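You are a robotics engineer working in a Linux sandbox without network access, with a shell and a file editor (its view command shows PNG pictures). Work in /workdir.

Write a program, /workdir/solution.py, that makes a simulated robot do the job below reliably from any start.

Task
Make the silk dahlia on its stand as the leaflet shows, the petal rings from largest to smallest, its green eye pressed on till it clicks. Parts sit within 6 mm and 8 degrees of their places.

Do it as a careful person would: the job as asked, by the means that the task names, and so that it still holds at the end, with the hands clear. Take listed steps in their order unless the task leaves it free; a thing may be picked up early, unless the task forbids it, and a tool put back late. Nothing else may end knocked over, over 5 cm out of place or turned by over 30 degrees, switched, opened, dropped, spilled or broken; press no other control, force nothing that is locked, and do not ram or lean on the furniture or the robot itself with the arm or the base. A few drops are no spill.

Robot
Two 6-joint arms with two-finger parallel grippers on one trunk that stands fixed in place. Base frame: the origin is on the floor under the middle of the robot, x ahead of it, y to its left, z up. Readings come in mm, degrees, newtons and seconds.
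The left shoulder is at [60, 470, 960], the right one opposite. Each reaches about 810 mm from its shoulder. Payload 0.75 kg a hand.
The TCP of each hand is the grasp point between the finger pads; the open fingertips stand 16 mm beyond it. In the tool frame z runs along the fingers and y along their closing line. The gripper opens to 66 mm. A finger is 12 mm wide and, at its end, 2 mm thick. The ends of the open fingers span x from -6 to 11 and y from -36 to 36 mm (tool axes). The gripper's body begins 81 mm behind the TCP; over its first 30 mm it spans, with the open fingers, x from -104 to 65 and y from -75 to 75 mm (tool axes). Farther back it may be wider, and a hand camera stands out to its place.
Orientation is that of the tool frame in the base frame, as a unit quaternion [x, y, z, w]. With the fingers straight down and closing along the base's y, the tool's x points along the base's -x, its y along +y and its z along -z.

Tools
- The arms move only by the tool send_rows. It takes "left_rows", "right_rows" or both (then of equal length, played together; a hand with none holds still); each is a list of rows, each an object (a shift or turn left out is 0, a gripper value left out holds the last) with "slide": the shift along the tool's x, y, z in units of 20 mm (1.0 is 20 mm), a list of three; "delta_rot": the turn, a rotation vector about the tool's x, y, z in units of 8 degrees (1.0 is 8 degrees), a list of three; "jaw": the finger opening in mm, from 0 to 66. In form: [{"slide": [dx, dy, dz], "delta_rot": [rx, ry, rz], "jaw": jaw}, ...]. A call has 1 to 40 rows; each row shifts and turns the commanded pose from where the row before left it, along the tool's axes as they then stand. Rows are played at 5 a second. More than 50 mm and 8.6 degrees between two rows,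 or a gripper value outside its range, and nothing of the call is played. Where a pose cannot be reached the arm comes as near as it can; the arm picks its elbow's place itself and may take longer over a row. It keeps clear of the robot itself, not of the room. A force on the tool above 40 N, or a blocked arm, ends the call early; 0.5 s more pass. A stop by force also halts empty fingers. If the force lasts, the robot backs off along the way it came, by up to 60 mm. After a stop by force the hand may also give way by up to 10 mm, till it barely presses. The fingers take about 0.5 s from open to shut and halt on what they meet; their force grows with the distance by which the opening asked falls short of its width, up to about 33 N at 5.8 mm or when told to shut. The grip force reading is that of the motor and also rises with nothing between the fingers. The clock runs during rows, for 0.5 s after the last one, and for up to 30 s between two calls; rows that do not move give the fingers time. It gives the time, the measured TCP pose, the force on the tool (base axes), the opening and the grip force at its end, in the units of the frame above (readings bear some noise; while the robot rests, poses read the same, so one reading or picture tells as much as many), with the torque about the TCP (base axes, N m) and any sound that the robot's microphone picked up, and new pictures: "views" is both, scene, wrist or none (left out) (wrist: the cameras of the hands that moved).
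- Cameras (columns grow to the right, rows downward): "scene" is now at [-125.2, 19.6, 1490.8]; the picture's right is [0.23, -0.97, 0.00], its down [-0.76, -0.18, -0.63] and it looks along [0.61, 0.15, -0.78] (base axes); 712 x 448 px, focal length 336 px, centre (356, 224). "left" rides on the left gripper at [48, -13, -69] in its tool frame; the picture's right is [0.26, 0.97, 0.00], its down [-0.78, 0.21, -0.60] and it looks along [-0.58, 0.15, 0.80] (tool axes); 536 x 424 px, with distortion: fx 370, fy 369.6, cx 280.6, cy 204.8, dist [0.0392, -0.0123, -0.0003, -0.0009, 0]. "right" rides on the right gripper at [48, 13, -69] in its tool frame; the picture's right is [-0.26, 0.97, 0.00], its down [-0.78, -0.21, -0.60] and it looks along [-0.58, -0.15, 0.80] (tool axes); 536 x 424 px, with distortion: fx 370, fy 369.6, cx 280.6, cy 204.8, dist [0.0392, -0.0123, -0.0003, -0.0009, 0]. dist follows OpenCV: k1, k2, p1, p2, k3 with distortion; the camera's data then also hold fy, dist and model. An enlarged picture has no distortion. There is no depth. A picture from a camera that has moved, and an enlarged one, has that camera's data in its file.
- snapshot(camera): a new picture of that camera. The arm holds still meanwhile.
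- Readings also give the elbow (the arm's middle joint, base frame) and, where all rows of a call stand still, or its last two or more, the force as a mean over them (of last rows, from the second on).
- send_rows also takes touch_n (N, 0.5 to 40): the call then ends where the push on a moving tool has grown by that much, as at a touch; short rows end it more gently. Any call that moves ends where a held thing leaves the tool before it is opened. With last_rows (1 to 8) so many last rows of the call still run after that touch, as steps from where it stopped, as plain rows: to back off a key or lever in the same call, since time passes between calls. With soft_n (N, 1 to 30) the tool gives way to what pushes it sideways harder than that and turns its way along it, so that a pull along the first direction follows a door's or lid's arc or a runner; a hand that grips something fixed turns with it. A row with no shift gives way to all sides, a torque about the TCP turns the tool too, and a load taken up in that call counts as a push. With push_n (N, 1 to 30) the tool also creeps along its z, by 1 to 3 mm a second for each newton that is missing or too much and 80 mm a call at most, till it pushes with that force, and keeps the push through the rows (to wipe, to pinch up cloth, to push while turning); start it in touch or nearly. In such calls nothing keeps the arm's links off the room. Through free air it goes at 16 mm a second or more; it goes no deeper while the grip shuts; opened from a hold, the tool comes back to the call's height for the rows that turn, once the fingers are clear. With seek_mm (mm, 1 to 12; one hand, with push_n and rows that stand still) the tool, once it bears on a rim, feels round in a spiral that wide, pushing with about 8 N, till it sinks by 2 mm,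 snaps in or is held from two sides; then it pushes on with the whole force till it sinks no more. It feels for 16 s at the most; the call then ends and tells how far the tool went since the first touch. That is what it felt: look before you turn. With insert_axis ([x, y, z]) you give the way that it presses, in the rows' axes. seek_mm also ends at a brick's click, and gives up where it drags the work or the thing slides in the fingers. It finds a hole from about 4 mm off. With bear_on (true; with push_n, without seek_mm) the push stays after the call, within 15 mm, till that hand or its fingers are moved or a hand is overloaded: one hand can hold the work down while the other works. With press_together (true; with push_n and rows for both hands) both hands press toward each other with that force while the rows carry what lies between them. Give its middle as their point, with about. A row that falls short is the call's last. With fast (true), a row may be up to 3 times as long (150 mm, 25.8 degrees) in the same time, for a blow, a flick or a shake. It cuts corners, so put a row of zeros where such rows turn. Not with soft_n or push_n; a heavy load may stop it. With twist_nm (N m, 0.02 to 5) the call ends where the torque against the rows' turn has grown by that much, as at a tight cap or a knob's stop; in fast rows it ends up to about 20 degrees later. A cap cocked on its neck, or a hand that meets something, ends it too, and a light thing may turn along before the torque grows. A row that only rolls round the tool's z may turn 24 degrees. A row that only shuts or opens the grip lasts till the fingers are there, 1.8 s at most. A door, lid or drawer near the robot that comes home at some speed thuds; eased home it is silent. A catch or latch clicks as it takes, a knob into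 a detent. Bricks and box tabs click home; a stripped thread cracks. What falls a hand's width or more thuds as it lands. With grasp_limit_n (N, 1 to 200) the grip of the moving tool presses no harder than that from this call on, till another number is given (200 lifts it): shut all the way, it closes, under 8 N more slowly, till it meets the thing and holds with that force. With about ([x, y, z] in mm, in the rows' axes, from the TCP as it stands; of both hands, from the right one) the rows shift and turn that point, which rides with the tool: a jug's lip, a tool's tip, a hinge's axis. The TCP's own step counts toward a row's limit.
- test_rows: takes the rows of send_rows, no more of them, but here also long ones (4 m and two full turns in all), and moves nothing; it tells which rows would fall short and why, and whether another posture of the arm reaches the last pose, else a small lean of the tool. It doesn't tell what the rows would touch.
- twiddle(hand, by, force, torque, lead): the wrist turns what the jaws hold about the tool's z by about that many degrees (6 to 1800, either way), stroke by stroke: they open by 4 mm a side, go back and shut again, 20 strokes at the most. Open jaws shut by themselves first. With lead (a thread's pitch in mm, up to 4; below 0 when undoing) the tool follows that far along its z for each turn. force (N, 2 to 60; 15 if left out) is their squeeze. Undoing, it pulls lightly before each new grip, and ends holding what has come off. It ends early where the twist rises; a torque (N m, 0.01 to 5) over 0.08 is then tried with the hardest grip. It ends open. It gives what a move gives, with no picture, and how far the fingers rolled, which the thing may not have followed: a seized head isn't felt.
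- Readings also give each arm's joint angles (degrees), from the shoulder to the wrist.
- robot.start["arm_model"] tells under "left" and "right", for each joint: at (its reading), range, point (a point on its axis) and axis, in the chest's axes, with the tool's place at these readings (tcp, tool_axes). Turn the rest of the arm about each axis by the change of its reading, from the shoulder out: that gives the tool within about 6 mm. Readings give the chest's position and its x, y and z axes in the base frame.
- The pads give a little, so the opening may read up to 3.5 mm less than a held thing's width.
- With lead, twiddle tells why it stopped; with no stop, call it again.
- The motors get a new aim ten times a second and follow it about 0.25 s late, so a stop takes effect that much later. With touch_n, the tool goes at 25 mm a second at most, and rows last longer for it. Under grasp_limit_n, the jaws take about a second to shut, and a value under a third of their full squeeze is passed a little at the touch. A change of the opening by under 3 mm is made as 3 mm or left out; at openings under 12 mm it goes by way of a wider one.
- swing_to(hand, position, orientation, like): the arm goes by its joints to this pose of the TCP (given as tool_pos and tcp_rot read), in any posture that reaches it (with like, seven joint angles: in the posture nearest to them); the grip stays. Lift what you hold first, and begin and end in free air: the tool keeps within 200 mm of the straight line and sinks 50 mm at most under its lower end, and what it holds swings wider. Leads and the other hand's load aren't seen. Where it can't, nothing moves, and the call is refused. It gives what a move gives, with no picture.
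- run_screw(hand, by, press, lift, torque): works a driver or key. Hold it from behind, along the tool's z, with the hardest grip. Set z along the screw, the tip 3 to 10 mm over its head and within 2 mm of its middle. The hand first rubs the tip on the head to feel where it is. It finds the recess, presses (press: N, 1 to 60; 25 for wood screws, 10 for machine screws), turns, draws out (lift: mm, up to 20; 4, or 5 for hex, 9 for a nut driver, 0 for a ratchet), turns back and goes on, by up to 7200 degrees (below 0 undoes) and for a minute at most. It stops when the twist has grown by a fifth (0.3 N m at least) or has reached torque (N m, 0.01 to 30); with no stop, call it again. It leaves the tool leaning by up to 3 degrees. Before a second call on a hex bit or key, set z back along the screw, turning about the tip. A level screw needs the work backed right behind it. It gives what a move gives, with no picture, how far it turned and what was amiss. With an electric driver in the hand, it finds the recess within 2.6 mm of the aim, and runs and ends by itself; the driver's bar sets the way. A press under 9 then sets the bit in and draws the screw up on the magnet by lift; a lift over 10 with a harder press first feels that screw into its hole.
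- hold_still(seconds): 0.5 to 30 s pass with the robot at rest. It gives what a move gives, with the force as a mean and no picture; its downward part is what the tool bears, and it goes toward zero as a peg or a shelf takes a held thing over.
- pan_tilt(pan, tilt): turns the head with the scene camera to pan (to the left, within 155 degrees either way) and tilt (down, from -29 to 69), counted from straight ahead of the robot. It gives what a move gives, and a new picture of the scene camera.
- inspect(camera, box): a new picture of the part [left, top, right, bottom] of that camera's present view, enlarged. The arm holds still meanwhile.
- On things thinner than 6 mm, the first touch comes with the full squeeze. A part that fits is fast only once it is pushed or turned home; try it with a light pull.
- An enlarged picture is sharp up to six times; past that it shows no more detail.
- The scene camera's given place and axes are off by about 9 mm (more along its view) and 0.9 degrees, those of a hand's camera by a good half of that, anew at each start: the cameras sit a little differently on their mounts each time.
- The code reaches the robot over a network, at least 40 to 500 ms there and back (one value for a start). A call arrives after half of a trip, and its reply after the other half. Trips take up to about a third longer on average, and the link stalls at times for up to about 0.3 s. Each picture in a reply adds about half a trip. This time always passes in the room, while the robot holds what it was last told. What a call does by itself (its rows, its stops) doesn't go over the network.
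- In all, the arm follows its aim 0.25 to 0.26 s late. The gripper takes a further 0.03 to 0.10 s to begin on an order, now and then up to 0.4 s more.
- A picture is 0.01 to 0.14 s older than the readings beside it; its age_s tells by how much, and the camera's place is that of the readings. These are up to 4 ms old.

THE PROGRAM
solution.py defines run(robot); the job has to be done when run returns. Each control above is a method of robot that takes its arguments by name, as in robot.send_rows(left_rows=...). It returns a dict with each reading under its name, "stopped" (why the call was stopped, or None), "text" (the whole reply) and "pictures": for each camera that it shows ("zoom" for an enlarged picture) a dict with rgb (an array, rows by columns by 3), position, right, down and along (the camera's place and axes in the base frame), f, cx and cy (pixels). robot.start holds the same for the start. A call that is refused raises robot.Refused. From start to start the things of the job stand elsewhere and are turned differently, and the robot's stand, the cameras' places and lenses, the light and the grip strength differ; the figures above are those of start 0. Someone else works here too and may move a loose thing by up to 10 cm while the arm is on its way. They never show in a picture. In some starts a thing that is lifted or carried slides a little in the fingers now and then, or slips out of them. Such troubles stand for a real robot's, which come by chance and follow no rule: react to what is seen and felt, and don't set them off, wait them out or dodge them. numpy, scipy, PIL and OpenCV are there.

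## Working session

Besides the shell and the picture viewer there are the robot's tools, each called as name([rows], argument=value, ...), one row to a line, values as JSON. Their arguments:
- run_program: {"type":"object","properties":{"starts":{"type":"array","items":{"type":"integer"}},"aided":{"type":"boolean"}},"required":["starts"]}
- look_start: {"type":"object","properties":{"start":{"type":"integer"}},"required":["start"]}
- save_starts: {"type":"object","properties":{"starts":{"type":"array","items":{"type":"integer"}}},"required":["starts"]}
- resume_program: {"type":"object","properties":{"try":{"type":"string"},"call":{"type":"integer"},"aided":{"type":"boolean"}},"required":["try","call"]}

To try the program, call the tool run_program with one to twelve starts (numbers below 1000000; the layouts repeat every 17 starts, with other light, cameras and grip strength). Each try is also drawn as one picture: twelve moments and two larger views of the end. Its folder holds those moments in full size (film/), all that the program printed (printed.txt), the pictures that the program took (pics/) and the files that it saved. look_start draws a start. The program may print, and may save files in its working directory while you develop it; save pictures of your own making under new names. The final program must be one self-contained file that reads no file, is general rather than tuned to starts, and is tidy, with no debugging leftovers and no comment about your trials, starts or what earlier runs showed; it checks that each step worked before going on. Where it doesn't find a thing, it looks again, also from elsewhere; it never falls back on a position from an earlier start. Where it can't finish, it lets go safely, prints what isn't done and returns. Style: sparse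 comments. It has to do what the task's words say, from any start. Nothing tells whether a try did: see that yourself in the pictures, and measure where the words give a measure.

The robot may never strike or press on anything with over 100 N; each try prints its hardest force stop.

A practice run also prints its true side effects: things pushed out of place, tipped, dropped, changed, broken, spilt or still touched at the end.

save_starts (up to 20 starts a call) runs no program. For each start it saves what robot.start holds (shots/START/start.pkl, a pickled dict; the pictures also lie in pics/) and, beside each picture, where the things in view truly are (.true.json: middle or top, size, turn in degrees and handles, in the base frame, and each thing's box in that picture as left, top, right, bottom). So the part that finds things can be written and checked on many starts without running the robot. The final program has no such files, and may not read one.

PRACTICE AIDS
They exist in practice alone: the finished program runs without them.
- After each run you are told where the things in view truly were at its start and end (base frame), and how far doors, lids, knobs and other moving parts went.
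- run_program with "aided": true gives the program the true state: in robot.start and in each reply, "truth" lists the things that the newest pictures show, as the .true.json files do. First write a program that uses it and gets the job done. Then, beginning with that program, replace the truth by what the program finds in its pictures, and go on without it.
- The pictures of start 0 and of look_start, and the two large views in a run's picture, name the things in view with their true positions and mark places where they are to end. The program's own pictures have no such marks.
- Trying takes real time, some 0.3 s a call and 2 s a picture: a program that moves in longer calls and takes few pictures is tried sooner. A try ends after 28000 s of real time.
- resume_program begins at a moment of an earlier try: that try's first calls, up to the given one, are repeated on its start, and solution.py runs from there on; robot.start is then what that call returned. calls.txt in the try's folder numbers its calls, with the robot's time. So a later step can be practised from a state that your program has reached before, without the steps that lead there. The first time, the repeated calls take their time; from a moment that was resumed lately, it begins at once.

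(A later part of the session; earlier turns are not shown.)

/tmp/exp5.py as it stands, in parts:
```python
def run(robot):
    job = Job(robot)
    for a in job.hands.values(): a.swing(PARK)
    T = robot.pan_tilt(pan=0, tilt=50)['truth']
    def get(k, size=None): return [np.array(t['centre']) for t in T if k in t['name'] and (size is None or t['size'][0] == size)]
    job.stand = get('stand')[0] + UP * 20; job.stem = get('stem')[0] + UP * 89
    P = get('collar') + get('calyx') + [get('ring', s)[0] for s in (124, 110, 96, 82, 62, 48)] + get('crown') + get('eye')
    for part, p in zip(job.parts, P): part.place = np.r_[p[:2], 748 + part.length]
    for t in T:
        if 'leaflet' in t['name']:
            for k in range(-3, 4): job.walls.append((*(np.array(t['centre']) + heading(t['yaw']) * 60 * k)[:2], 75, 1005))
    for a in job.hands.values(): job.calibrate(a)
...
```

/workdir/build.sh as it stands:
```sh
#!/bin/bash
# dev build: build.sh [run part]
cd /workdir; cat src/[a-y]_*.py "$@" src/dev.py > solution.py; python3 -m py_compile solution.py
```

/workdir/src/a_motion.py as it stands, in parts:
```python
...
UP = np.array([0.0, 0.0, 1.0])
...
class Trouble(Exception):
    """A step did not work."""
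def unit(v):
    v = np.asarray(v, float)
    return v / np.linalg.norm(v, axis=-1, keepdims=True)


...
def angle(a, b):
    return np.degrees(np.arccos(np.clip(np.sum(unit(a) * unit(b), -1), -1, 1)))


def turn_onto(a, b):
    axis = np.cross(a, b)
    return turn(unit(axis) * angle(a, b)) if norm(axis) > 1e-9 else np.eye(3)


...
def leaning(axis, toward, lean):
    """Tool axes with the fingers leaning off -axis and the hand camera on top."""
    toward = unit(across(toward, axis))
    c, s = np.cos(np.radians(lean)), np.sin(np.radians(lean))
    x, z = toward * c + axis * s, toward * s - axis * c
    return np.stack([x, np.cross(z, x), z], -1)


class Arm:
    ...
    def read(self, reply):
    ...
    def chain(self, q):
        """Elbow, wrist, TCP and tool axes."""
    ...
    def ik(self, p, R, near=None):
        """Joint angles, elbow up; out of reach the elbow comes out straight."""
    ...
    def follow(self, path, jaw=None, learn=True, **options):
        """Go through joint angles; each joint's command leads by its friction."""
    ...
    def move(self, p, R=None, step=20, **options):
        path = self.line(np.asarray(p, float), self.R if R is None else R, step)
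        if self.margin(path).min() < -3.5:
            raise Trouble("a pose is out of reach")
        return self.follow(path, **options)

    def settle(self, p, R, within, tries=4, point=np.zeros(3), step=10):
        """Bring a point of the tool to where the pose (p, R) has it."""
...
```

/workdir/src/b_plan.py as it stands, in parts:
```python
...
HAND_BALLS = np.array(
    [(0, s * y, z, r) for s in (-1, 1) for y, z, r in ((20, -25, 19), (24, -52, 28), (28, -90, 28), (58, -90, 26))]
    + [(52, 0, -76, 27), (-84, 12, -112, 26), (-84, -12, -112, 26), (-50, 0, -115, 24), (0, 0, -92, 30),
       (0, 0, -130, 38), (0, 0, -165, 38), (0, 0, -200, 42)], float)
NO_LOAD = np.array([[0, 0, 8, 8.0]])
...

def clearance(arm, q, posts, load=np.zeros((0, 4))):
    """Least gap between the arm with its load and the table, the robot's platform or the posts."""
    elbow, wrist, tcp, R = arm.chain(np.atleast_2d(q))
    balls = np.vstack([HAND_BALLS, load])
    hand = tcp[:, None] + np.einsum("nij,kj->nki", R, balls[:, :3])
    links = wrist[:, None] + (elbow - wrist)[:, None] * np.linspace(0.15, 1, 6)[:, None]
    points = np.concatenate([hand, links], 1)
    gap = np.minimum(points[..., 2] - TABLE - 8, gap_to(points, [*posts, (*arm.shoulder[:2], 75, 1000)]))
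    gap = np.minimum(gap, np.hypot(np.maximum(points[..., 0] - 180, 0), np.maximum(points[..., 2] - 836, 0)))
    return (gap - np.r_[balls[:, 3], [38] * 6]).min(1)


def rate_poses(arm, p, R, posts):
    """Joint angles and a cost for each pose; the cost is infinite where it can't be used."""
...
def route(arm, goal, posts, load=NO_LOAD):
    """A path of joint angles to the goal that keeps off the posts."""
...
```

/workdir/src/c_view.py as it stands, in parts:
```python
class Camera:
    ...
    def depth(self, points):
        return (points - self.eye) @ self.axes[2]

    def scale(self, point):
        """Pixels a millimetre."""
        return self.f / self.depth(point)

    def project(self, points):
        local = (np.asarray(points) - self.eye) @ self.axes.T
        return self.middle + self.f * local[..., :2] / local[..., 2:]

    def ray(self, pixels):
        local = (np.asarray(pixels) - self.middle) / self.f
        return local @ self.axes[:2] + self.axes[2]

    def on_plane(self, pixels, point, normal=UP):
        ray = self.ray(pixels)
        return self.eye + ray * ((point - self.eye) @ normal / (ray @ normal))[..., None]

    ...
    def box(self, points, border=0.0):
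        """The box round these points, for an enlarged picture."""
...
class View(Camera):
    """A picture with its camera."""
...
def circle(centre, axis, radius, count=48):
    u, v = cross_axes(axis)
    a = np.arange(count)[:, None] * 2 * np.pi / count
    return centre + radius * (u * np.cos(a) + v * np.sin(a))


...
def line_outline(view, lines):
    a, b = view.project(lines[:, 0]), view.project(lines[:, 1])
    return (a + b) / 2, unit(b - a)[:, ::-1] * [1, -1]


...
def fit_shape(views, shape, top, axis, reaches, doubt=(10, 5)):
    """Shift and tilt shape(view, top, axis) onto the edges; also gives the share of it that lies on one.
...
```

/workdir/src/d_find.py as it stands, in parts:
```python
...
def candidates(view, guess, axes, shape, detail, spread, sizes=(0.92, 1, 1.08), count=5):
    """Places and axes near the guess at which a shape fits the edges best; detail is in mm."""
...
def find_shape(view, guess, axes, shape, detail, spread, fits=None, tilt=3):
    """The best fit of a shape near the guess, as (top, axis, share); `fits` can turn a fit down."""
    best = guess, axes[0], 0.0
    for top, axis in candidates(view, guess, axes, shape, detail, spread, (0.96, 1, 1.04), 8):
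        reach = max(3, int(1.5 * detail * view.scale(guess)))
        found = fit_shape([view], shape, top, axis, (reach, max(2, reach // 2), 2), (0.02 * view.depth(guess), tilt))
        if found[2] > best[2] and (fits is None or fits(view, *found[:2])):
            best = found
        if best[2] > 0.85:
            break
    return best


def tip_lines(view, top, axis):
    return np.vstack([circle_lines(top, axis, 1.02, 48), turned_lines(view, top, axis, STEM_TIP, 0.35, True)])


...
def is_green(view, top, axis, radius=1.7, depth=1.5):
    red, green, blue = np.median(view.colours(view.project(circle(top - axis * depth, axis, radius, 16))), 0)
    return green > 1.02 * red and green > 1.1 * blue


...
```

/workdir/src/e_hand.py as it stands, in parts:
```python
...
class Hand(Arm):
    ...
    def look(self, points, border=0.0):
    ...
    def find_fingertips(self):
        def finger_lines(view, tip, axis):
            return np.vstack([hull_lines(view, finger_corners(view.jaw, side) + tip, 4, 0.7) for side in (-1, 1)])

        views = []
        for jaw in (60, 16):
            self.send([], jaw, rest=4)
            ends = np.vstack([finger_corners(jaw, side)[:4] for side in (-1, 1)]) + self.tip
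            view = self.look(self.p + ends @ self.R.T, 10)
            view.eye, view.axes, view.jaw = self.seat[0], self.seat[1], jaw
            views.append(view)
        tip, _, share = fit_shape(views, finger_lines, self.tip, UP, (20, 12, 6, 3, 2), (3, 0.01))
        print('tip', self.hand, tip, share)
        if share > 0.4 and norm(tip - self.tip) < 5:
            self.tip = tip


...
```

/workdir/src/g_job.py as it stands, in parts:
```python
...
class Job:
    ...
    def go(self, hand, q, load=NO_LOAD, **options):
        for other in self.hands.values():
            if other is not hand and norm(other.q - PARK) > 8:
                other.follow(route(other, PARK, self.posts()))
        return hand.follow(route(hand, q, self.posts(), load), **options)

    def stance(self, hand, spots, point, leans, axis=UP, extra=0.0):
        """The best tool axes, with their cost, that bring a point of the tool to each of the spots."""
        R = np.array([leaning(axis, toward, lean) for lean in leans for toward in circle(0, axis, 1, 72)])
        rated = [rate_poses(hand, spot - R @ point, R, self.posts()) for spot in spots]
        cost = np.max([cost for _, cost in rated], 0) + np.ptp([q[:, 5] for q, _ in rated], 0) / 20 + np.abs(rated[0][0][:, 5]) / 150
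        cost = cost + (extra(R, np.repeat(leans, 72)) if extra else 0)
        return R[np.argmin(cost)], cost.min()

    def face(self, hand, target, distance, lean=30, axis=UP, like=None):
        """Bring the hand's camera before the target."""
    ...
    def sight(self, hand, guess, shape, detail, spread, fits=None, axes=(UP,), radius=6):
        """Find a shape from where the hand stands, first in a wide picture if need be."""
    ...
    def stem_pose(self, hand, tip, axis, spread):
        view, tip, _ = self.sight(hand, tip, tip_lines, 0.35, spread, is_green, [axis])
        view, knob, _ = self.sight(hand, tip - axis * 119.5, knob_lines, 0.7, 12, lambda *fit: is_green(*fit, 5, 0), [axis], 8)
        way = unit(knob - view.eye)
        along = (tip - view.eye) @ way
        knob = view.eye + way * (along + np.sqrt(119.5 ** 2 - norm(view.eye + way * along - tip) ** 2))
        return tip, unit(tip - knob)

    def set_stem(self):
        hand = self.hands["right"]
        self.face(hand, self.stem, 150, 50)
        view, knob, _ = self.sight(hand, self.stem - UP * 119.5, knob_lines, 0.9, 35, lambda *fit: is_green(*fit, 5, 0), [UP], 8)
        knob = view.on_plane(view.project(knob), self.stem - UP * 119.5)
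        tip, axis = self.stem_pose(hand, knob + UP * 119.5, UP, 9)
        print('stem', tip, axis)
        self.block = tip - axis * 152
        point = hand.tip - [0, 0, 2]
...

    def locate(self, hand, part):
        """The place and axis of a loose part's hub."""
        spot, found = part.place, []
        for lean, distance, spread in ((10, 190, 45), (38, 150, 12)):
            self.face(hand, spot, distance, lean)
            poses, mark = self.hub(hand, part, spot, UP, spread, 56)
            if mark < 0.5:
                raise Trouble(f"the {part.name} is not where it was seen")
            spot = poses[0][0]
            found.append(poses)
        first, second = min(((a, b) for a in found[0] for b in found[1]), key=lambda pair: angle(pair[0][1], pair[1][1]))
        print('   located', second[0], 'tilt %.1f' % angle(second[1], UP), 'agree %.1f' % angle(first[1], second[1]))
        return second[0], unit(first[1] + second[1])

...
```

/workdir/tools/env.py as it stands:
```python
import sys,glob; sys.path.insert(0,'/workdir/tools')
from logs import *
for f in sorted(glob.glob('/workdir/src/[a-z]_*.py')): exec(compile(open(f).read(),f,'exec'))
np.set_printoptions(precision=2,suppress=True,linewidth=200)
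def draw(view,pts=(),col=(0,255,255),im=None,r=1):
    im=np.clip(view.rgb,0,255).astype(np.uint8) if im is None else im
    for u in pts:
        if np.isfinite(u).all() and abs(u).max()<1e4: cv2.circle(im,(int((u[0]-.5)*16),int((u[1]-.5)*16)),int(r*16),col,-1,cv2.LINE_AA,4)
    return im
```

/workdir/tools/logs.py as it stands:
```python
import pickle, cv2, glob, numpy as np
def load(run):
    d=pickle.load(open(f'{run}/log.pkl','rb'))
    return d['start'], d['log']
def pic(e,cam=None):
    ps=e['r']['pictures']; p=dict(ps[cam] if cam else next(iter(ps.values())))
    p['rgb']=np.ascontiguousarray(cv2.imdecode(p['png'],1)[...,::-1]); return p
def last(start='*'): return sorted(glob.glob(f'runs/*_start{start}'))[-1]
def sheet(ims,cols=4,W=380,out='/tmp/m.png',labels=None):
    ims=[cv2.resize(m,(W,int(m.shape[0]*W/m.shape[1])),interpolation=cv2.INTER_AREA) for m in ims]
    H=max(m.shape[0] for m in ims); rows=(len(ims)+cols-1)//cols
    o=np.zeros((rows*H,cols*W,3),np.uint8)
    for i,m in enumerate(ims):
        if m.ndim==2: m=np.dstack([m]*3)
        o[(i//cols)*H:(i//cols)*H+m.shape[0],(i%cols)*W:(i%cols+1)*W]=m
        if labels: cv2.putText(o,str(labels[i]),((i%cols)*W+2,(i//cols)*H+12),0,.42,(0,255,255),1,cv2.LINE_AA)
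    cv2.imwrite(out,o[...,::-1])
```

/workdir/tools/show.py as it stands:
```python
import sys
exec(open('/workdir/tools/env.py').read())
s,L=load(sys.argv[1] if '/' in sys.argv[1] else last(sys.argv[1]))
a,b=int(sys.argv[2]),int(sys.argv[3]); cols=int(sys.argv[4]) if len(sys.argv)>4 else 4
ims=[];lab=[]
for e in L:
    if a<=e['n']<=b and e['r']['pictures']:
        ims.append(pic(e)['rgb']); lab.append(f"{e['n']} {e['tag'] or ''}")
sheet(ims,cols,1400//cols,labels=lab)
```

View /tmp/m.png

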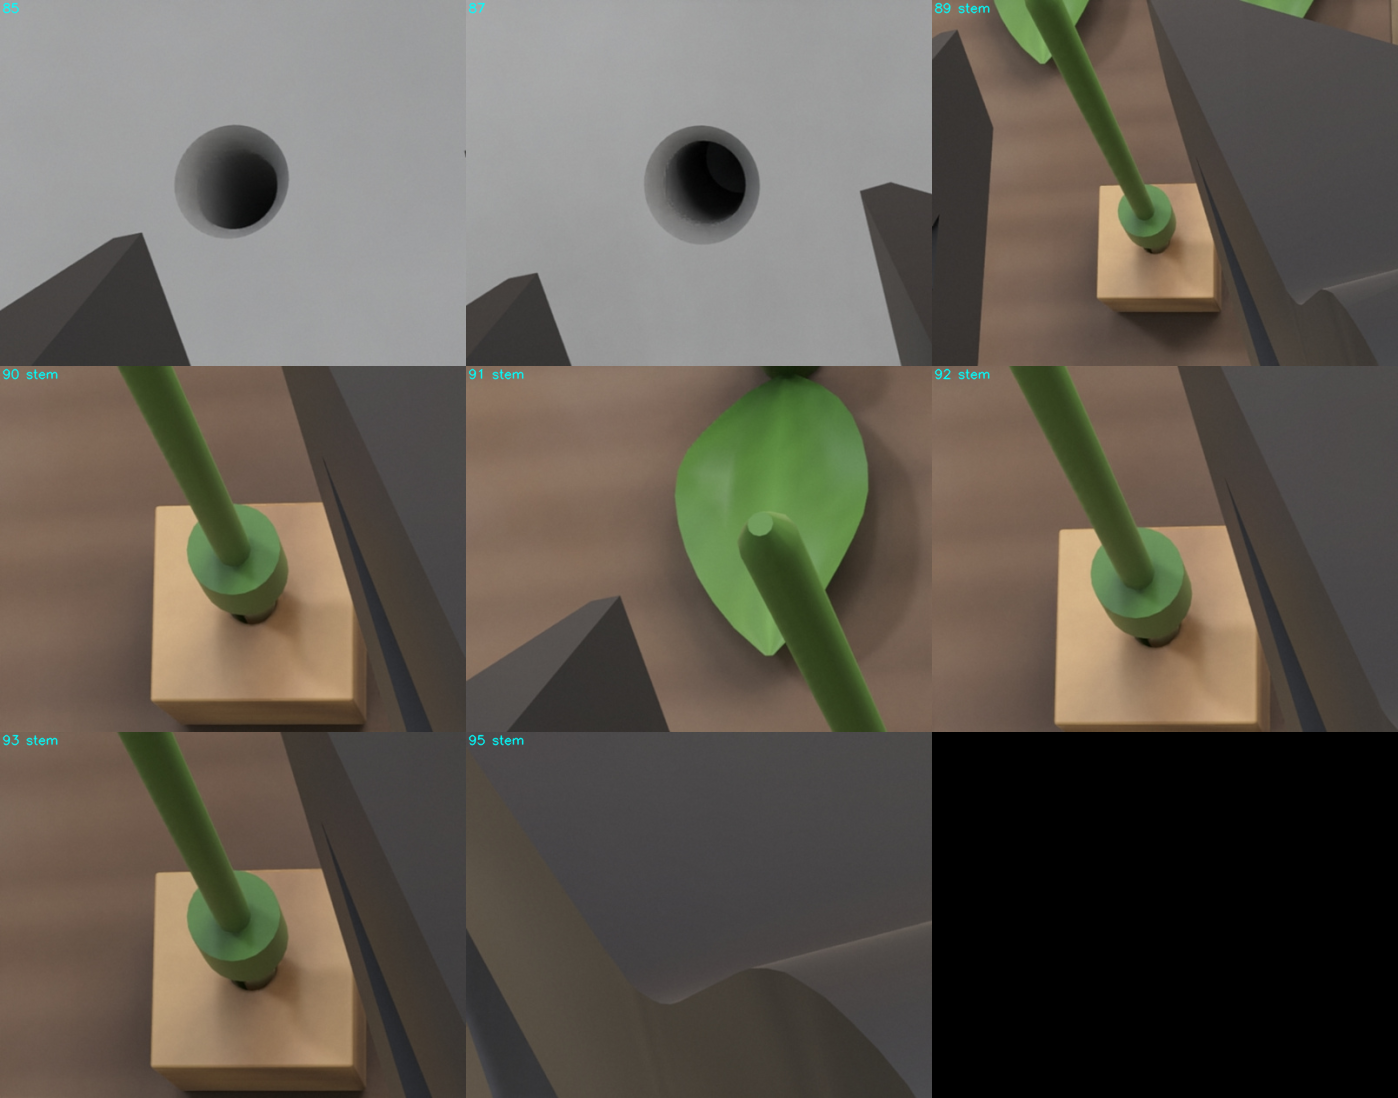

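```bash
cd /workdir && python3 - <<'E'
p='src/b_plan.py'; s=open(p).read()
s=s.replace('''def clearance(arm, q, posts, load=np.zeros((0, 4))):
    """Least gap between the arm with its load and the table, the robot's platform or the posts."""
    elbow, wrist, tcp, R = arm.chain(np.atleast_2d(q))
    balls = np.vstack([HAND_BALLS, load])
    hand = tcp[:, None] + np.einsum("nij,kj->nki", R, balls[:, :3])
    links = wrist[:, None] + (elbow - wrist)[:, None] * np.linspace(0.15, 1, 6)[:, None]
    points = np.concatenate([hand, links], 1)
''','''def body(arm, q, load=np.zeros((0, 4))):
    """Centres and radii of the balls that make up the forearm, the hand and its load."""
    elbow, wrist, tcp, R = arm.chain(np.atleast_2d(q))
    balls = np.vstack([HAND_BALLS, load])
    hand = tcp[:, None] + np.einsum("nij,kj->nki", R, balls[:, :3])
    links = wrist[:, None] + (elbow - wrist)[:, None] * np.linspace(0.15, 1, 6)[:, None]
    return np.concatenate([hand, links], 1), np.r_[balls[:, 3], [38] * 6]


def shadow(arm, q):
    """An arm as posts for the other one to keep off."""
    points, radii = body(arm, q, NO_LOAD)
    return [(x, y, radius + 10, z + radius + 10) for (x, y, z), radius in zip(points[0], radii)]


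def clearance(arm, q, posts, load=np.zeros((0, 4))):
    """Least gap between the arm with its load and the table, the robot's platform or the posts."""
    points, radii = body(arm, q, load)
''').replace("(gap - np.r_[balls[:, 3], [38] * 6]).min(1)","(gap - radii).min(1)")
open(p,'w').write(s)

p='src/e_hand.py'; s=open(p).read()
s=s.replace("for jaw in (60, 16):","for jaw in (16, 60):")
open(p,'w').write(s)

p='src/g_job.py'; s=open(p).read()
a=s.index('    def set_stem'); b=s.index('    def locate(self, hand, part)')
s=s[:a]+'''    def watch(self, hand, target, busy):
        """Point a hand's camera at the place where the other hand works, from another side than the head's."""
        point = hand.seat[0] + unit(hand.tip - hand.seat[0] + [8, 0, 0]) * 230
        posts = self.posts() + shadow(busy, busy.q)
        R = np.array([leaning(UP, toward, lean) for lean in range(50, 81, 5) for toward in circle(0, UP, 1, 72)])
        q, cost = rate_poses(hand, target - R @ point, R, posts)
        cost = cost + np.abs(angle(R @ (point - hand.seat[0]), target - self.head) - 65) / 8
        print('   watch', cost.min(), q[np.argmin(cost)], angle(R @ (point - hand.seat[0]), target - self.head)[np.argmin(cost)])
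        hand.follow(route(hand, q[np.argmin(cost)], posts), jaw=60, rest=2)

    def set_stem(self):
        hand, other = self.hands["right"], self.hands["left"]
        self.face(hand, self.stem, 150, 44)
        view, knob, _ = self.sight(hand, self.stem - UP * 119.5, knob_lines, 0.9, 35, lambda *fit: is_green(*fit, 5, 0), [UP], 8)
        knob = view.on_plane(view.project(knob), self.stem - UP * 119.5)
        tip, axis = self.stem_pose(hand, knob + UP * 119.5, UP, 9)
        print('stem', tip, axis)
        self.block = tip - axis * 152
        point = hand.tip - [0, 0, 3]
        grip = tip - axis * 22
        R, cost = self.stance(hand, [grip, grip + UP * 60], point, [44], axis)
        self.go(hand, hand.ik(grip + axis * 40 - R @ point, R), jaw=60, rest=2)
        view, tip, _ = self.sight(hand, tip, tip_lines, 0.35, 6, is_green, [axis])
        grip = view.on_plane(view.project(tip), grip + axis * 22) - axis * 22
        hand.move(grip - R @ point, R, 10, jaw=24)
        hand.settle(grip - R @ point, R, 0.8, point=point)
        hand.grip(0, grasp_limit_n=200)
        print('gripped', hand.width, hand.p + hand.R @ point - grip)

        def measure(held):
            view, tip, axis = self.sight(hand, hand.p + hand.R @ held[0], tip_lines, 0.35, 6, is_green, [hand.R @ held[1]])
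            print('held', hand.R.T @ (tip - hand.p), hand.R.T @ axis, held)
            return hand.R.T @ (tip - hand.p), held[1]
        held = measure((hand.R.T @ (grip + axis * 22 - hand.p), unit(hand.R.T @ axis * [1, 0, 1])))
        hand.move(hand.p + axis * 55, step=8, rest=2)
        print('force', hand.force)
        held = measure(held)
        load = np.array([[*(held[0] - held[1] * d), 7] for d in range(0, 179, 22)])
        self.stem = np.array([0, 0, 0.0])
        end = held[0] - held[1] * 178
        R, cost = self.stance(hand, [self.stand + UP * 20, self.stand - UP * 35], end, [44])
        R = turn_onto(R @ held[1], UP) @ R
        self.go(hand, hand.ik(self.stand + UP * 15 - R @ end, R), load, rest=2)
        held = measure(held)
        self.watch(other, self.stand, hand)
        for k in range(2):
            other.look(self.stand + UP * 10, 20)
            other.look(self.stand + UP * 30, 50)
            self.robot.inspect(camera='scene', box=self.eye.box(self.stand + UP * 20, 30))
            hand.look(self.stand, 100)
            self.robot.snapshot(camera='scene')
            hand.move(hand.p - UP * 8, rest=2)
        raise Trouble('end')

'''+s[b:]
open(p,'w').write(s)
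s=open('/tmp/exp5.py').read()
s=s.replace("T = robot.pan_tilt(pan=0, tilt=50)['truth']","r = robot.pan_tilt(pan=0, tilt=50); T = r['truth']; job.eye = View(r['pictures']['scene']); job.head = job.eye.eye")
open('/tmp/exp5.py','w').write(s)
E
./build.sh /tmp/exp5.py
```

```text
(no output)
```

run_program(starts=[9], aided=true)

```text
start 9: the program ran to its end; ended at 160 s after 91 calls; force stops 0; side effects: none; picture: runs/020_start9/film.png
truly, at the start (base frame, mm): flower stand middle [457.0, -10.0, 760.0], turned 129.0 degrees; dahlia stem middle [558.0, -321.0, 837.0], turned -91.0 degrees; dahlia leaf collar middle [521.0, -202.0, 757.0], turned -91.0 degrees; dahlia leaf collar middle [588.0, -203.0, 757.0], turned -91.0 degrees; dahlia calyx middle [453.0, -161.0, 754.0], turned -91.0 degrees; petal ring middle [547.0, 394.0, 754.0], turned -87.0 degrees; petal ring middle [397.0, 243.0, 758.0], turned -65.0 degrees; petal ring middle [367.0, 434.0, 760.0], turned -52.0 degrees; petal ring middle [580.0, 260.0, 761.0], turned 171.0 degrees; petal ring middle [336.0, -147.0, 762.0], turned 101.0 degrees; petal ring middle [608.0, -351.0, 760.0], turned -51.0 degrees; stamen crown middle [394.0, -346.0, 755.0], turned -153.0 degrees; flower eye middle [361.0, -231.0, 755.0], turned 22.0 degrees; dahlia trimmings board middle [472.0, -241.0, 757.0], turned -91.0 degrees; dahlia parts board middle [468.0, 334.0, 747.0], turned -87.0 degrees
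truly, at the end (base frame, mm): flower stand middle [457.0, -10.0, 760.0], turned 129.0 degrees; dahlia stem middle [558.0, -321.0, 837.0], turned -91.0 degrees; dahlia leaf collar middle [521.0, -202.0, 757.0], turned -91.0 degrees; dahlia leaf collar middle [588.0, -203.0, 757.0], turned -91.0 degrees; dahlia calyx middle [453.0, -161.0, 754.0], turned -91.0 degrees; petal ring middle [547.0, 394.0, 754.0], turned -87.0 degrees; petal ring middle [397.0, 243.0, 758.0], turned -65.0 degrees; petal ring middle [367.0, 434.0, 760.0], turned -52.0 degrees; petal ring middle [580.0, 260.0, 761.0], turned 171.0 degrees; petal ring middle [336.0, -147.0, 762.0], turned 101.0 degrees; petal ring middle [608.0, -351.0, 760.0], turned -51.0 degrees; stamen crown middle [394.0, -346.0, 755.0], turned -153.0 degrees; flower eye middle [361.0, -231.0, 755.0], turned 22.0 degrees; dahlia trimmings board middle [472.0, -241.0, 757.0], turned -91.0 degrees; dahlia parts board middle [468.0, 334.0, 747.0], turned -87.0 degrees
fit 9 [  0.     0.23   0.21  -3.54  -1.04   1.52   0.57  -3.56  -5.78   0.18   0.28  -0.1   -0.19 546.71 382.71 754.61] rms 0.29
fit 10 [  0.     0.27   0.2   -3.55  -1.02   1.48   0.47  -3.54  -6.19   0.17   0.22  -0.1   -0.1  546.57 382.68 754.46] rms 0.30
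tip left [ 3.43  0.26 17.66] 0.7782258064516129
fit 9 [  -0.      0.31    0.3    -1.29    0.75   -3.05   -2.57    0.49    0.46    0.18    0.18    0.11    0.41  450.09 -164.2   758.27] rms 0.35
fit 10 [  -0.      0.18    0.32   -1.34    0.74   -2.82   -2.3     0.58    0.81    0.22    0.33    0.1     0.53  450.47 -164.08  758.74] rms 0.42
tip right [ 3.11 -0.2  16.41] 0.5258964143426295
   sight hole_lines [448.36 -19.85 776.34] tilt 1.7 share 0.80 depth 151
   sight hole_lines [448.35 -19.46 774.9 ] tilt 3.0 share 0.71 depth 147
   crossing [448.7  -19.49 777.29] miss 0.06 angle 23 [ 0.35 -0.03  2.39]
   sight hole_lines [455.12 -13.   776.99] tilt 0.3 share 0.71 depth 148
   sight hole_lines [455.56 -13.58 777.04] tilt 0.9 share 0.66 depth 145
   crossing [455.69 -13.49 778.58] miss 0.06 angle 24 [0.13 0.1  1.54]
waists [ 0.85 -0.03] [array([448.7 , -19.49, 777.29]), array([455.69, -13.49, 778.58])]
   sight knob_lines [ 553.   -326.31  803.61] tilt 2.3 share 0.81 depth 267
   sight tip_lines [ 556.6  -316.83  920.68] tilt 5.1 share 0.45 depth 153
Traceback (most recent call last):
  File "solution.py", line 1059, in run
    _run(SPY)
    ~~~~^^^^^
  File "solution.py", line 1017, in run
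    job.set_stem()
    ~~~~~~~~~~~~^^
  File "solution.py", line 854, in set_stem
    tip, axis = self.stem_pose(hand, knob + UP * 119.5, UP, 9)
                ~~~~~~~~~~~~~~^^^^^^^^^^^^^^^^^^^^^^^^^^^^^^^^
  File "solution.py", line 832, in stem_pose
    view, tip, _ = self.sight(hand, tip, tip_lines, 0.35, spread, is_green, [axis])
                   ~~~~~~~~~~^^^^^^^^^^^^^^^^^^^^^^^^^^^^^^^^^^^^^^^^^^^^^^^^^^^^^^
  File "solution.py", line 805, in sight
    raise Trouble("something is not where it was expected")
<run_path>.Trouble: something is not where it was expected

END calls 91 cpu 12
```

```bash
cd /workdir && python3 tools/show.py 9 94 130 4
```

```text
Traceback (most recent call last):
  File "/workdir/tools/show.py", line 9, in <module>
    sheet(ims,cols,1400//cols,labels=lab)
    ~~~~~^^^^^^^^^^^^^^^^^^^^^^^^^^^^^^^^
  File "/workdir/tools/logs.py", line 11, in sheet
    H=max(m.shape[0] for m in ims); rows=(len(ims)+cols-1)//cols
ValueError: max() iterable argument is empty
```

View /tmp/m.png

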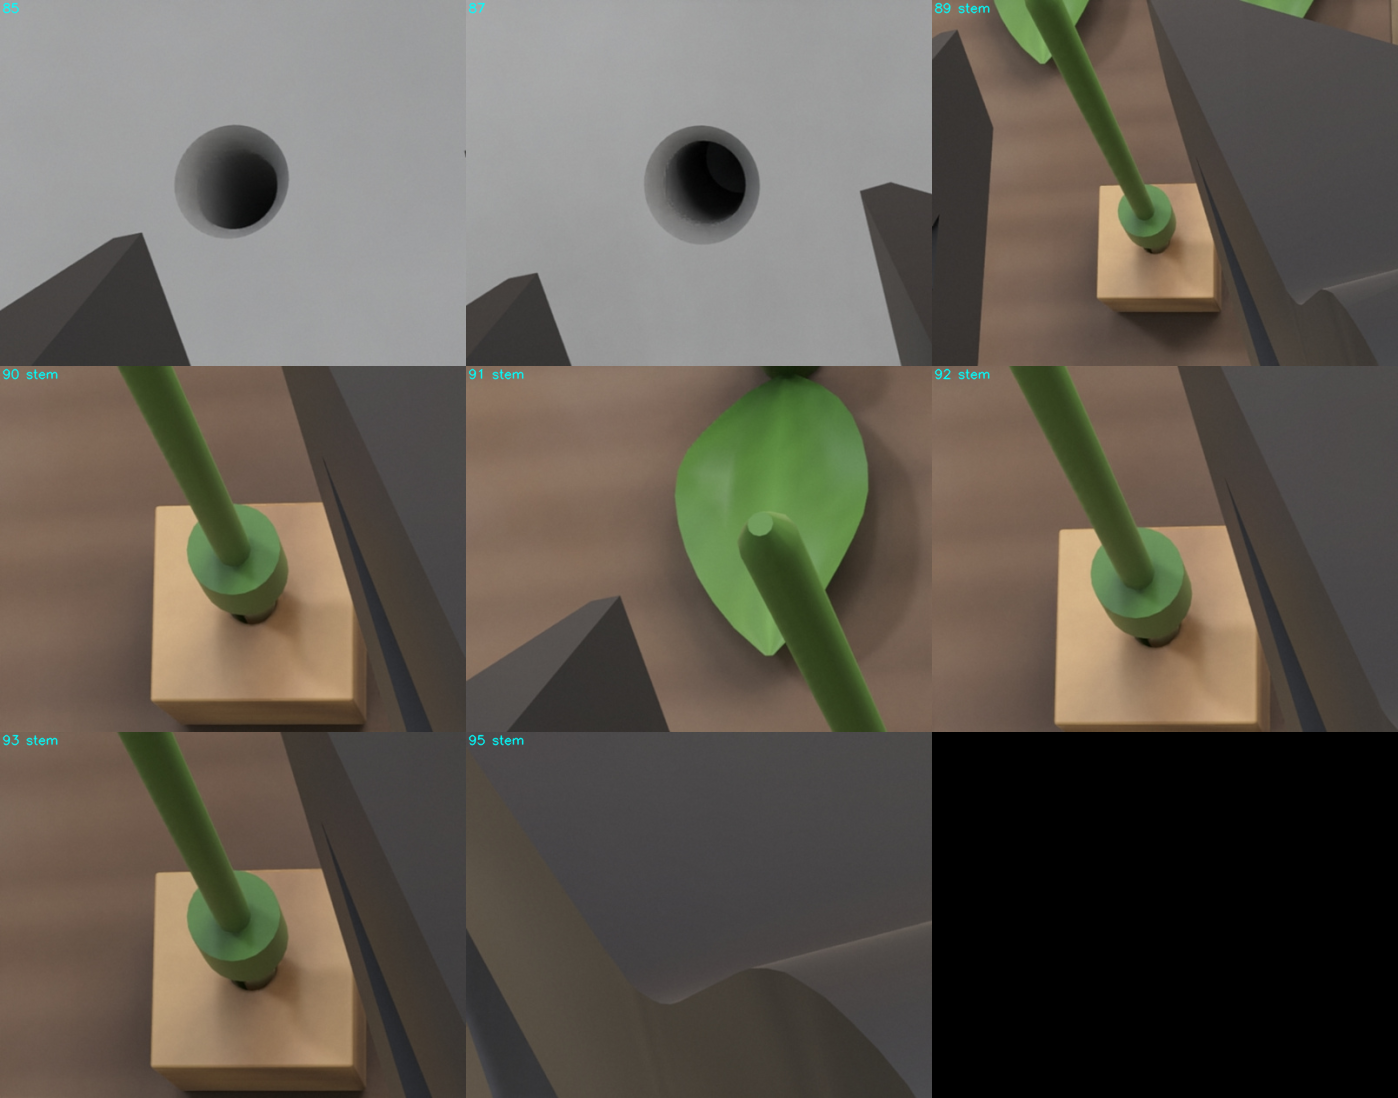

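```bash
cd /workdir && python3 tools/show.py 9 89 130 3
```

```text
(no output)
```

View /tmp/m.png

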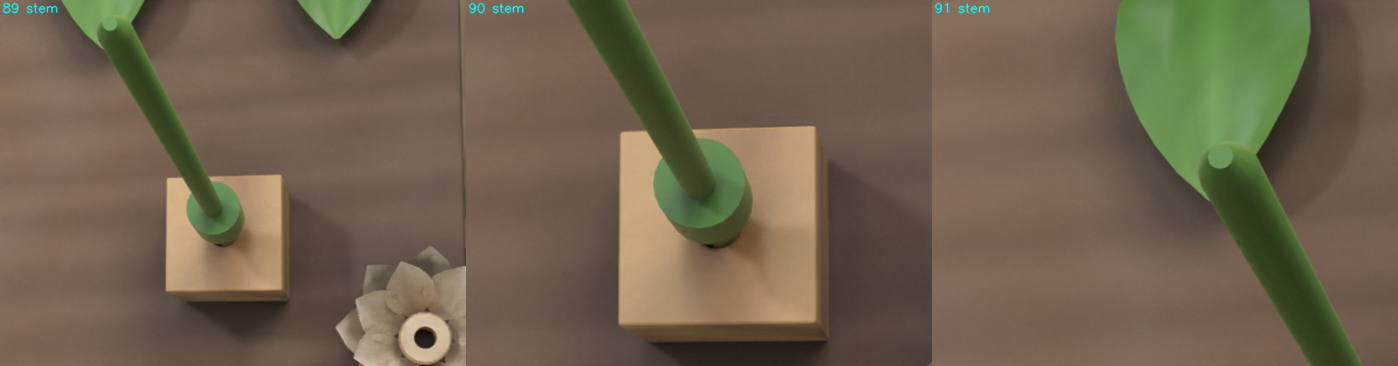

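```bash
cd /workdir && cat > /tmp/t1.py <<'E'
exec(open('/workdir/tools/env.py').read())
ims=[]
for run,n,dep in (('runs/020_start9',91,150),('runs/019_start9',91,151),('runs/018_start9',92,165)):
    s,L=load(run); v=View(pic(L[n-1]))
    guess=v.eye+v.ray(v.size/2)*dep
    c=candidates(v,guess,[UP],tip_lines,0.35,14,(0.96,1,1.04),8)
    im=draw(v)
    for k,(top,axis) in enumerate(c):
        reach=max(3,int(1.5*.35*v.scale(guess)))
        f=fit_shape([v],tip_lines,top,axis,(reach,max(2,reach//2),2),(3,3))
        print(v.project(top),v.project(f[0]),f[2],v.depth(f[0]),angle(f[1],UP))
        if k<2: draw(v,line_outline(v,tip_lines(v,*f[:2]))[0],im=im,col=(0,255,255) if k==0 else (255,0,255),r=.7)
    print(v.scale(guess), v.size)
    ims.append(im)
sheet(ims,2,700)
E
python3 /tmp/t1.py
```

```text
[343.17 214.07] [338.59 206.99] 0.4175824175824176 148.68381644544203 2.7041099563643782
[389.65 177.92] [389.38 177.53] 0.43333333333333335 144.92999420865226 2.498433574246413
[430.97 255.4 ] [426.97 257.22] 0.39285714285714285 151.98793800653615 4.30525202603033
[322.51 183.08] [331.01 179.98] 0.6703296703296703 146.55580858829492 3.309534432395331
[229.54  64.28] [226.21  63.81] 0.425531914893617 157.38248925482145 3.6831652292565114
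[224.37  22.97] [225.63  19.64] 0.5247524752475248 153.48591333201617 5.278788626562937
[415.48 224.41] [413.77 225.15] 0.2823529411764706 143.33929567172976 4.968669018819172
[296.68  28.13] [291.92  25.22] 0.37894736842105264 142.49589468507722 2.7907794550569927
14.754550953653302 [536 421]
[341.17 212.73] [341.74 207.69] 0.43617021276595747 157.31700568731173 3.076180662638114
[336.04 176.82] [338.53 181.62] 0.8369565217391305 151.86958214254702 3.5696579194646
[171.88 284.53] [174.81 286.93] 0.3956043956043956 153.99698532800727 5.139883380539415
[433.52 253.78] [429.94 257.86] 0.48936170212765956 138.34333132596572 1.0821466225729823
[377.07  38.32] [375.25  33.25] 0.43157894736842106 148.35541023461084 3.9985582389680454
[433.5   94.75] [435.11  95.4 ] 0.45918367346938777 144.87172603185496 3.3447330613616866
[259.08 130.64] [255.45 130.05] 0.48 149.6907417018379 4.439742535902698
[366.83 340.98] [363.06 339.36] 0.3870967741935484 160.37658358387327 2.5867605033482284
14.656580947793369 [536 421]
[232.31 312.04] [230.77 313.21] 0.9230769230769231 181.49908480106154 2.657214246917327
[335.6  316.74] [336.42 317.77] 0.26582278481012656 164.99988266840634 4.887143882893407
[307.43 274.49] [305.64 271.71] 0.3875 175.62443857859094 6.973889461145633
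[326.21 222.85] [321.75 219.18] 0.36363636363636365 169.98624679827523 2.179868596484884
[443.58 232.24] [445.45 229.43] 0.33766233766233766 161.92150717741922 2.0076919422216637
[368.46 279.18] [367.19 281.55] 0.25925925925925924 173.1743129753707 5.713737487054791
[237.01  91.4 ] [241.75  89.7 ] 0.375 169.59727832744846 2.628609649413093
[232.31 213.46] [234.28 213.52] 0.3291139240506329 173.03305350161133 5.658018445046622
13.413443563917333 [536 421]
```

View /tmp/m.png

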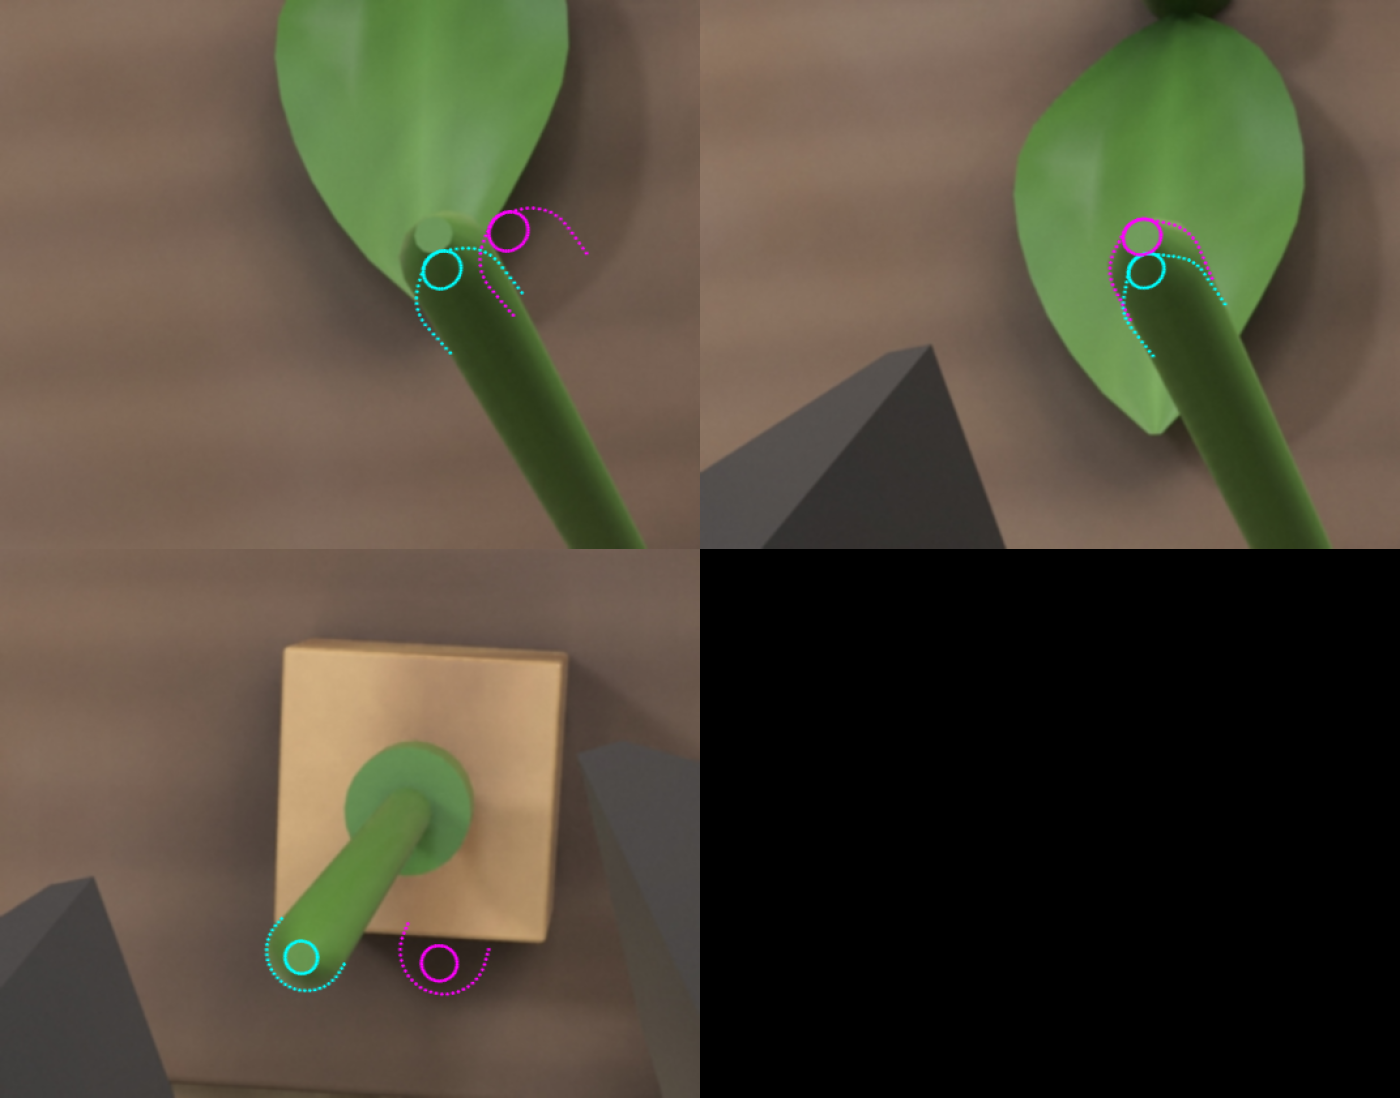

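```bash
cd /workdir && cat > /tmp/t1.py <<'E'
exec(open('/workdir/tools/env.py').read())
import time
for det in (0.2,0.14,0.1):
  for run,n,dep in (('runs/020_start9',91,150),('runs/019_start9',91,151),('runs/018_start9',92,175),('runs/020_start9',89,150),('runs/018_start9',89,150)):
    s,L=load(run); v=View(pic(L[n-1]))
    guess=v.eye+v.ray(v.size/2)*dep
    t=time.time()
    c=candidates(v,guess,[UP],tip_lines,det,60,(0.96,1,1.04),5)
    out=[]
    for k,(top,axis) in enumerate(c):
        reach=max(3,int(2*det*v.scale(guess)))
        f=fit_shape([v],tip_lines,top,axis,(reach,max(2,reach//2),2),(3,3))
        out.append('%s %.2f'%(v.project(f[0]).astype(int),f[2]))
    print(det,'%.1f'%v.scale(guess),out,'%.1f'%(time.time()-t))
E
python3 /tmp/t1.py
```

```text
0.2 14.8 ['[331 179] 0.80', '[339 205] 0.42', '[352 222] 0.40', '[391 180] 0.41', '[427 256] 0.39'] 0.1
0.2 14.7 ['[338 181] 0.83', '[345 212] 0.43', '[375  33] 0.47', '[265 103] 0.54', '[431 259] 0.38'] 0.1
0.2 12.6 ['[230 313] 0.94', '[298 283] 0.42', '[331 309] 0.38', '[453 140] 0.27', '[372 287] 0.46'] 0.1
0.2 8.6 ['[485 388] 0.29', '[136  42] 0.53', '[410 383] 0.55', '[247 242] 0.41', '[437 325] 0.56'] 0.2
0.2 5.1 ['[260 104] 0.55', '[121  40] 0.79', '[111 214] 0.76', '[417  91] 0.56', '[160  41] 0.64'] 0.2
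0.14 14.8 ['[331 180] 0.80', '[339 205] 0.47', '[323 208] 0.43', '[387 178] 0.46', '[349 225] 0.40'] 0.2
0.14 14.7 ['[338 181] 0.83', '[342 207] 0.50', '[327 207] 0.49', '[430 259] 0.37', '[266 103] 0.52'] 0.1
0.14 12.6 ['[230 313] 0.94', '[296 282] 0.40', '[331 310] 0.33', '[449 141] 0.32', '[457 165] 0.25'] 0.2
0.14 8.6 ['[486 390] 0.35', '[126  26] 0.83', '[134  40] 0.64', '[246 242] 0.39', '[410 383] 0.54'] 0.2
0.14 5.1 ['[261 105] 0.87', '[121  40] 0.81', '[111 214] 0.76', '[417  91] 0.56', '[160  41] 0.60'] 0.2
0.1 14.8 ['[331 180] 0.80', '[337 206] 0.44', '[323 208] 0.43', '[389 177] 0.48', '[352 225] 0.40'] 0.1
0.1 14.7 ['[338 181] 0.82', '[341 207] 0.45', '[329 211] 0.43', '[431 259] 0.42', '[265 103] 0.52'] 0.2
0.1 12.6 ['[230 313] 0.94', '[298 283] 0.46', '[331 310] 0.33', '[449 141] 0.33', '[312 263] 0.42'] 0.2
0.1 8.6 ['[490 392] 0.42', '[126  26] 0.83', '[246 243] 0.45', '[410 383] 0.49', '[134  40] 0.63'] 0.2
0.1 5.1 ['[261 105] 0.87', '[121  40] 0.81', '[111 214] 0.76', '[417  91] 0.56', '[160  41] 0.60'] 0.2
```

```bash
cd /workdir && sed -i 's/tip_lines, 0.35/tip_lines, 0.14/g' src/g_job.py && sed -i 's/max(3, int(1.5 \* detail/max(4, int(1.5 * detail/' src/d_find.py && ./build.sh /tmp/exp5.py
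```

```text
(no output)
```

run_program(starts=[9], aided=true)

```text
start 9: the program ran to its end; ended at 164 s after 95 calls; force stops 0; side effects: none; picture: runs/021_start9/film.png
truly, at the start (base frame, mm): flower stand middle [457.0, -10.0, 760.0], turned 129.0 degrees; dahlia stem middle [558.0, -321.0, 837.0], turned -91.0 degrees; dahlia leaf collar middle [521.0, -202.0, 757.0], turned -91.0 degrees; dahlia leaf collar middle [588.0, -203.0, 757.0], turned -91.0 degrees; dahlia calyx middle [453.0, -161.0, 754.0], turned -91.0 degrees; petal ring middle [547.0, 394.0, 754.0], turned -87.0 degrees; petal ring middle [397.0, 243.0, 758.0], turned -65.0 degrees; petal ring middle [367.0, 434.0, 760.0], turned -52.0 degrees; petal ring middle [580.0, 260.0, 761.0], turned 171.0 degrees; petal ring middle [336.0, -147.0, 762.0], turned 101.0 degrees; petal ring middle [608.0, -351.0, 760.0], turned -51.0 degrees; stamen crown middle [394.0, -346.0, 755.0], turned -153.0 degrees; flower eye middle [361.0, -231.0, 755.0], turned 22.0 degrees; dahlia trimmings board middle [472.0, -241.0, 757.0], turned -91.0 degrees; dahlia parts board middle [468.0, 334.0, 747.0], turned -87.0 degrees
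truly, at the end (base frame, mm): flower stand middle [457.0, -10.0, 760.0], turned 129.0 degrees; dahlia stem middle [558.0, -321.0, 837.0], turned -91.0 degrees; dahlia leaf collar middle [521.0, -202.0, 757.0], turned -91.0 degrees; dahlia leaf collar middle [588.0, -203.0, 757.0], turned -91.0 degrees; dahlia calyx middle [453.0, -161.0, 754.0], turned -91.0 degrees; petal ring middle [547.0, 394.0, 754.0], turned -87.0 degrees; petal ring middle [397.0, 243.0, 758.0], turned -65.0 degrees; petal ring middle [367.0, 434.0, 760.0], turned -52.0 degrees; petal ring middle [580.0, 260.0, 761.0], turned 171.0 degrees; petal ring middle [336.0, -147.0, 762.0], turned 101.0 degrees; petal ring middle [608.0, -351.0, 760.0], turned -51.0 degrees; stamen crown middle [394.0, -346.0, 755.0], turned -153.0 degrees; flower eye middle [361.0, -231.0, 755.0], turned 22.0 degrees; dahlia trimmings board middle [472.0, -241.0, 757.0], turned -91.0 degrees; dahlia parts board middle [468.0, 334.0, 747.0], turned -87.0 degrees
fit 9 [  0.     0.22   0.17  -3.53  -1.04   1.27   0.29  -2.83  -6.53  -0.08   0.13  -0.09  -0.07 547.06 382.6  754.97] rms 0.37
fit 10 [ -0.     0.2    0.17  -3.53  -1.02   1.27   0.23  -2.88  -6.7   -0.07   0.1   -0.09   0.01 547.08 382.6  755.17] rms 0.38
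tip left [ 3.33  0.57 17.39] 0.7701612903225806
fit 9 [  -0.      0.26    0.28   -1.28    0.76   -3.22   -2.29    0.32    1.16    0.2     0.36    0.11    0.29  450.41 -163.88  758.44] rms 0.30
fit 10 [  -0.      0.43    0.24   -1.31    0.76   -3.28   -1.97    0.46    0.58    0.2     0.39    0.11    0.43  450.16 -164.16  757.58] rms 0.37
tip right [ 3.36 -0.37 16.07] 0.532
   sight hole_lines [449.   -19.95 777.15] tilt 0.8 share 0.78 depth 148
   sight hole_lines [448.58 -19.76 777.12] tilt 2.2 share 0.65 depth 145
   crossing [448.84 -19.81 777.39] miss 0.22 angle 23 [ 0.27 -0.06  0.27]
   sight hole_lines [454.68 -13.39 775.43] tilt 0.4 share 0.70 depth 148
   sight hole_lines [454.87 -13.53 775.35] tilt 0.9 share 0.68 depth 144
   crossing [454.88 -13.52 775.93] miss 0.06 angle 23 [0.01 0.02 0.58]
waists [ 0.81 -0.11] [array([448.84, -19.81, 777.39]), array([454.88, -13.52, 775.93])]
   sight knob_lines [ 553.7 -327.1  802.7] tilt 2.0 share 0.81 depth 268
   sight tip_lines [ 556.72 -323.86  919.21] tilt 3.1 share 0.83 depth 154
   sight knob_lines [ 553.7  -327.18  802.74] tilt 1.9 share 0.83 depth 268
stem [ 556.72 -323.86  919.21] [0.03 0.02 1.  ]
   sight tip_lines [ 558.34 -324.24  917.59] tilt 0.9 share 1.00 depth 135
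Traceback (most recent call last):
  File "solution.py", line 1059, in run
    _run(SPY)
    ~~~~^^^^^
  File "solution.py", line 1017, in run
    job.set_stem()
    ~~~~~~~~~~~~^^
  File "solution.py", line 863, in set_stem
    hand.move(grip - R @ point, R, 10, jaw=24)
    ~~~~~~~~~^^^^^^^^^^^^^^^^^^^^^^^^^^^^^^^^^
  File "solution.py", line 209, in move
    raise Trouble("a pose is out of reach")
<run_path>.Trouble: a pose is out of reach

END calls 95 cpu 11
```

```bash
cd /workdir && python3 tools/show.py 9 94 130 4
```

```text
(no output)
```

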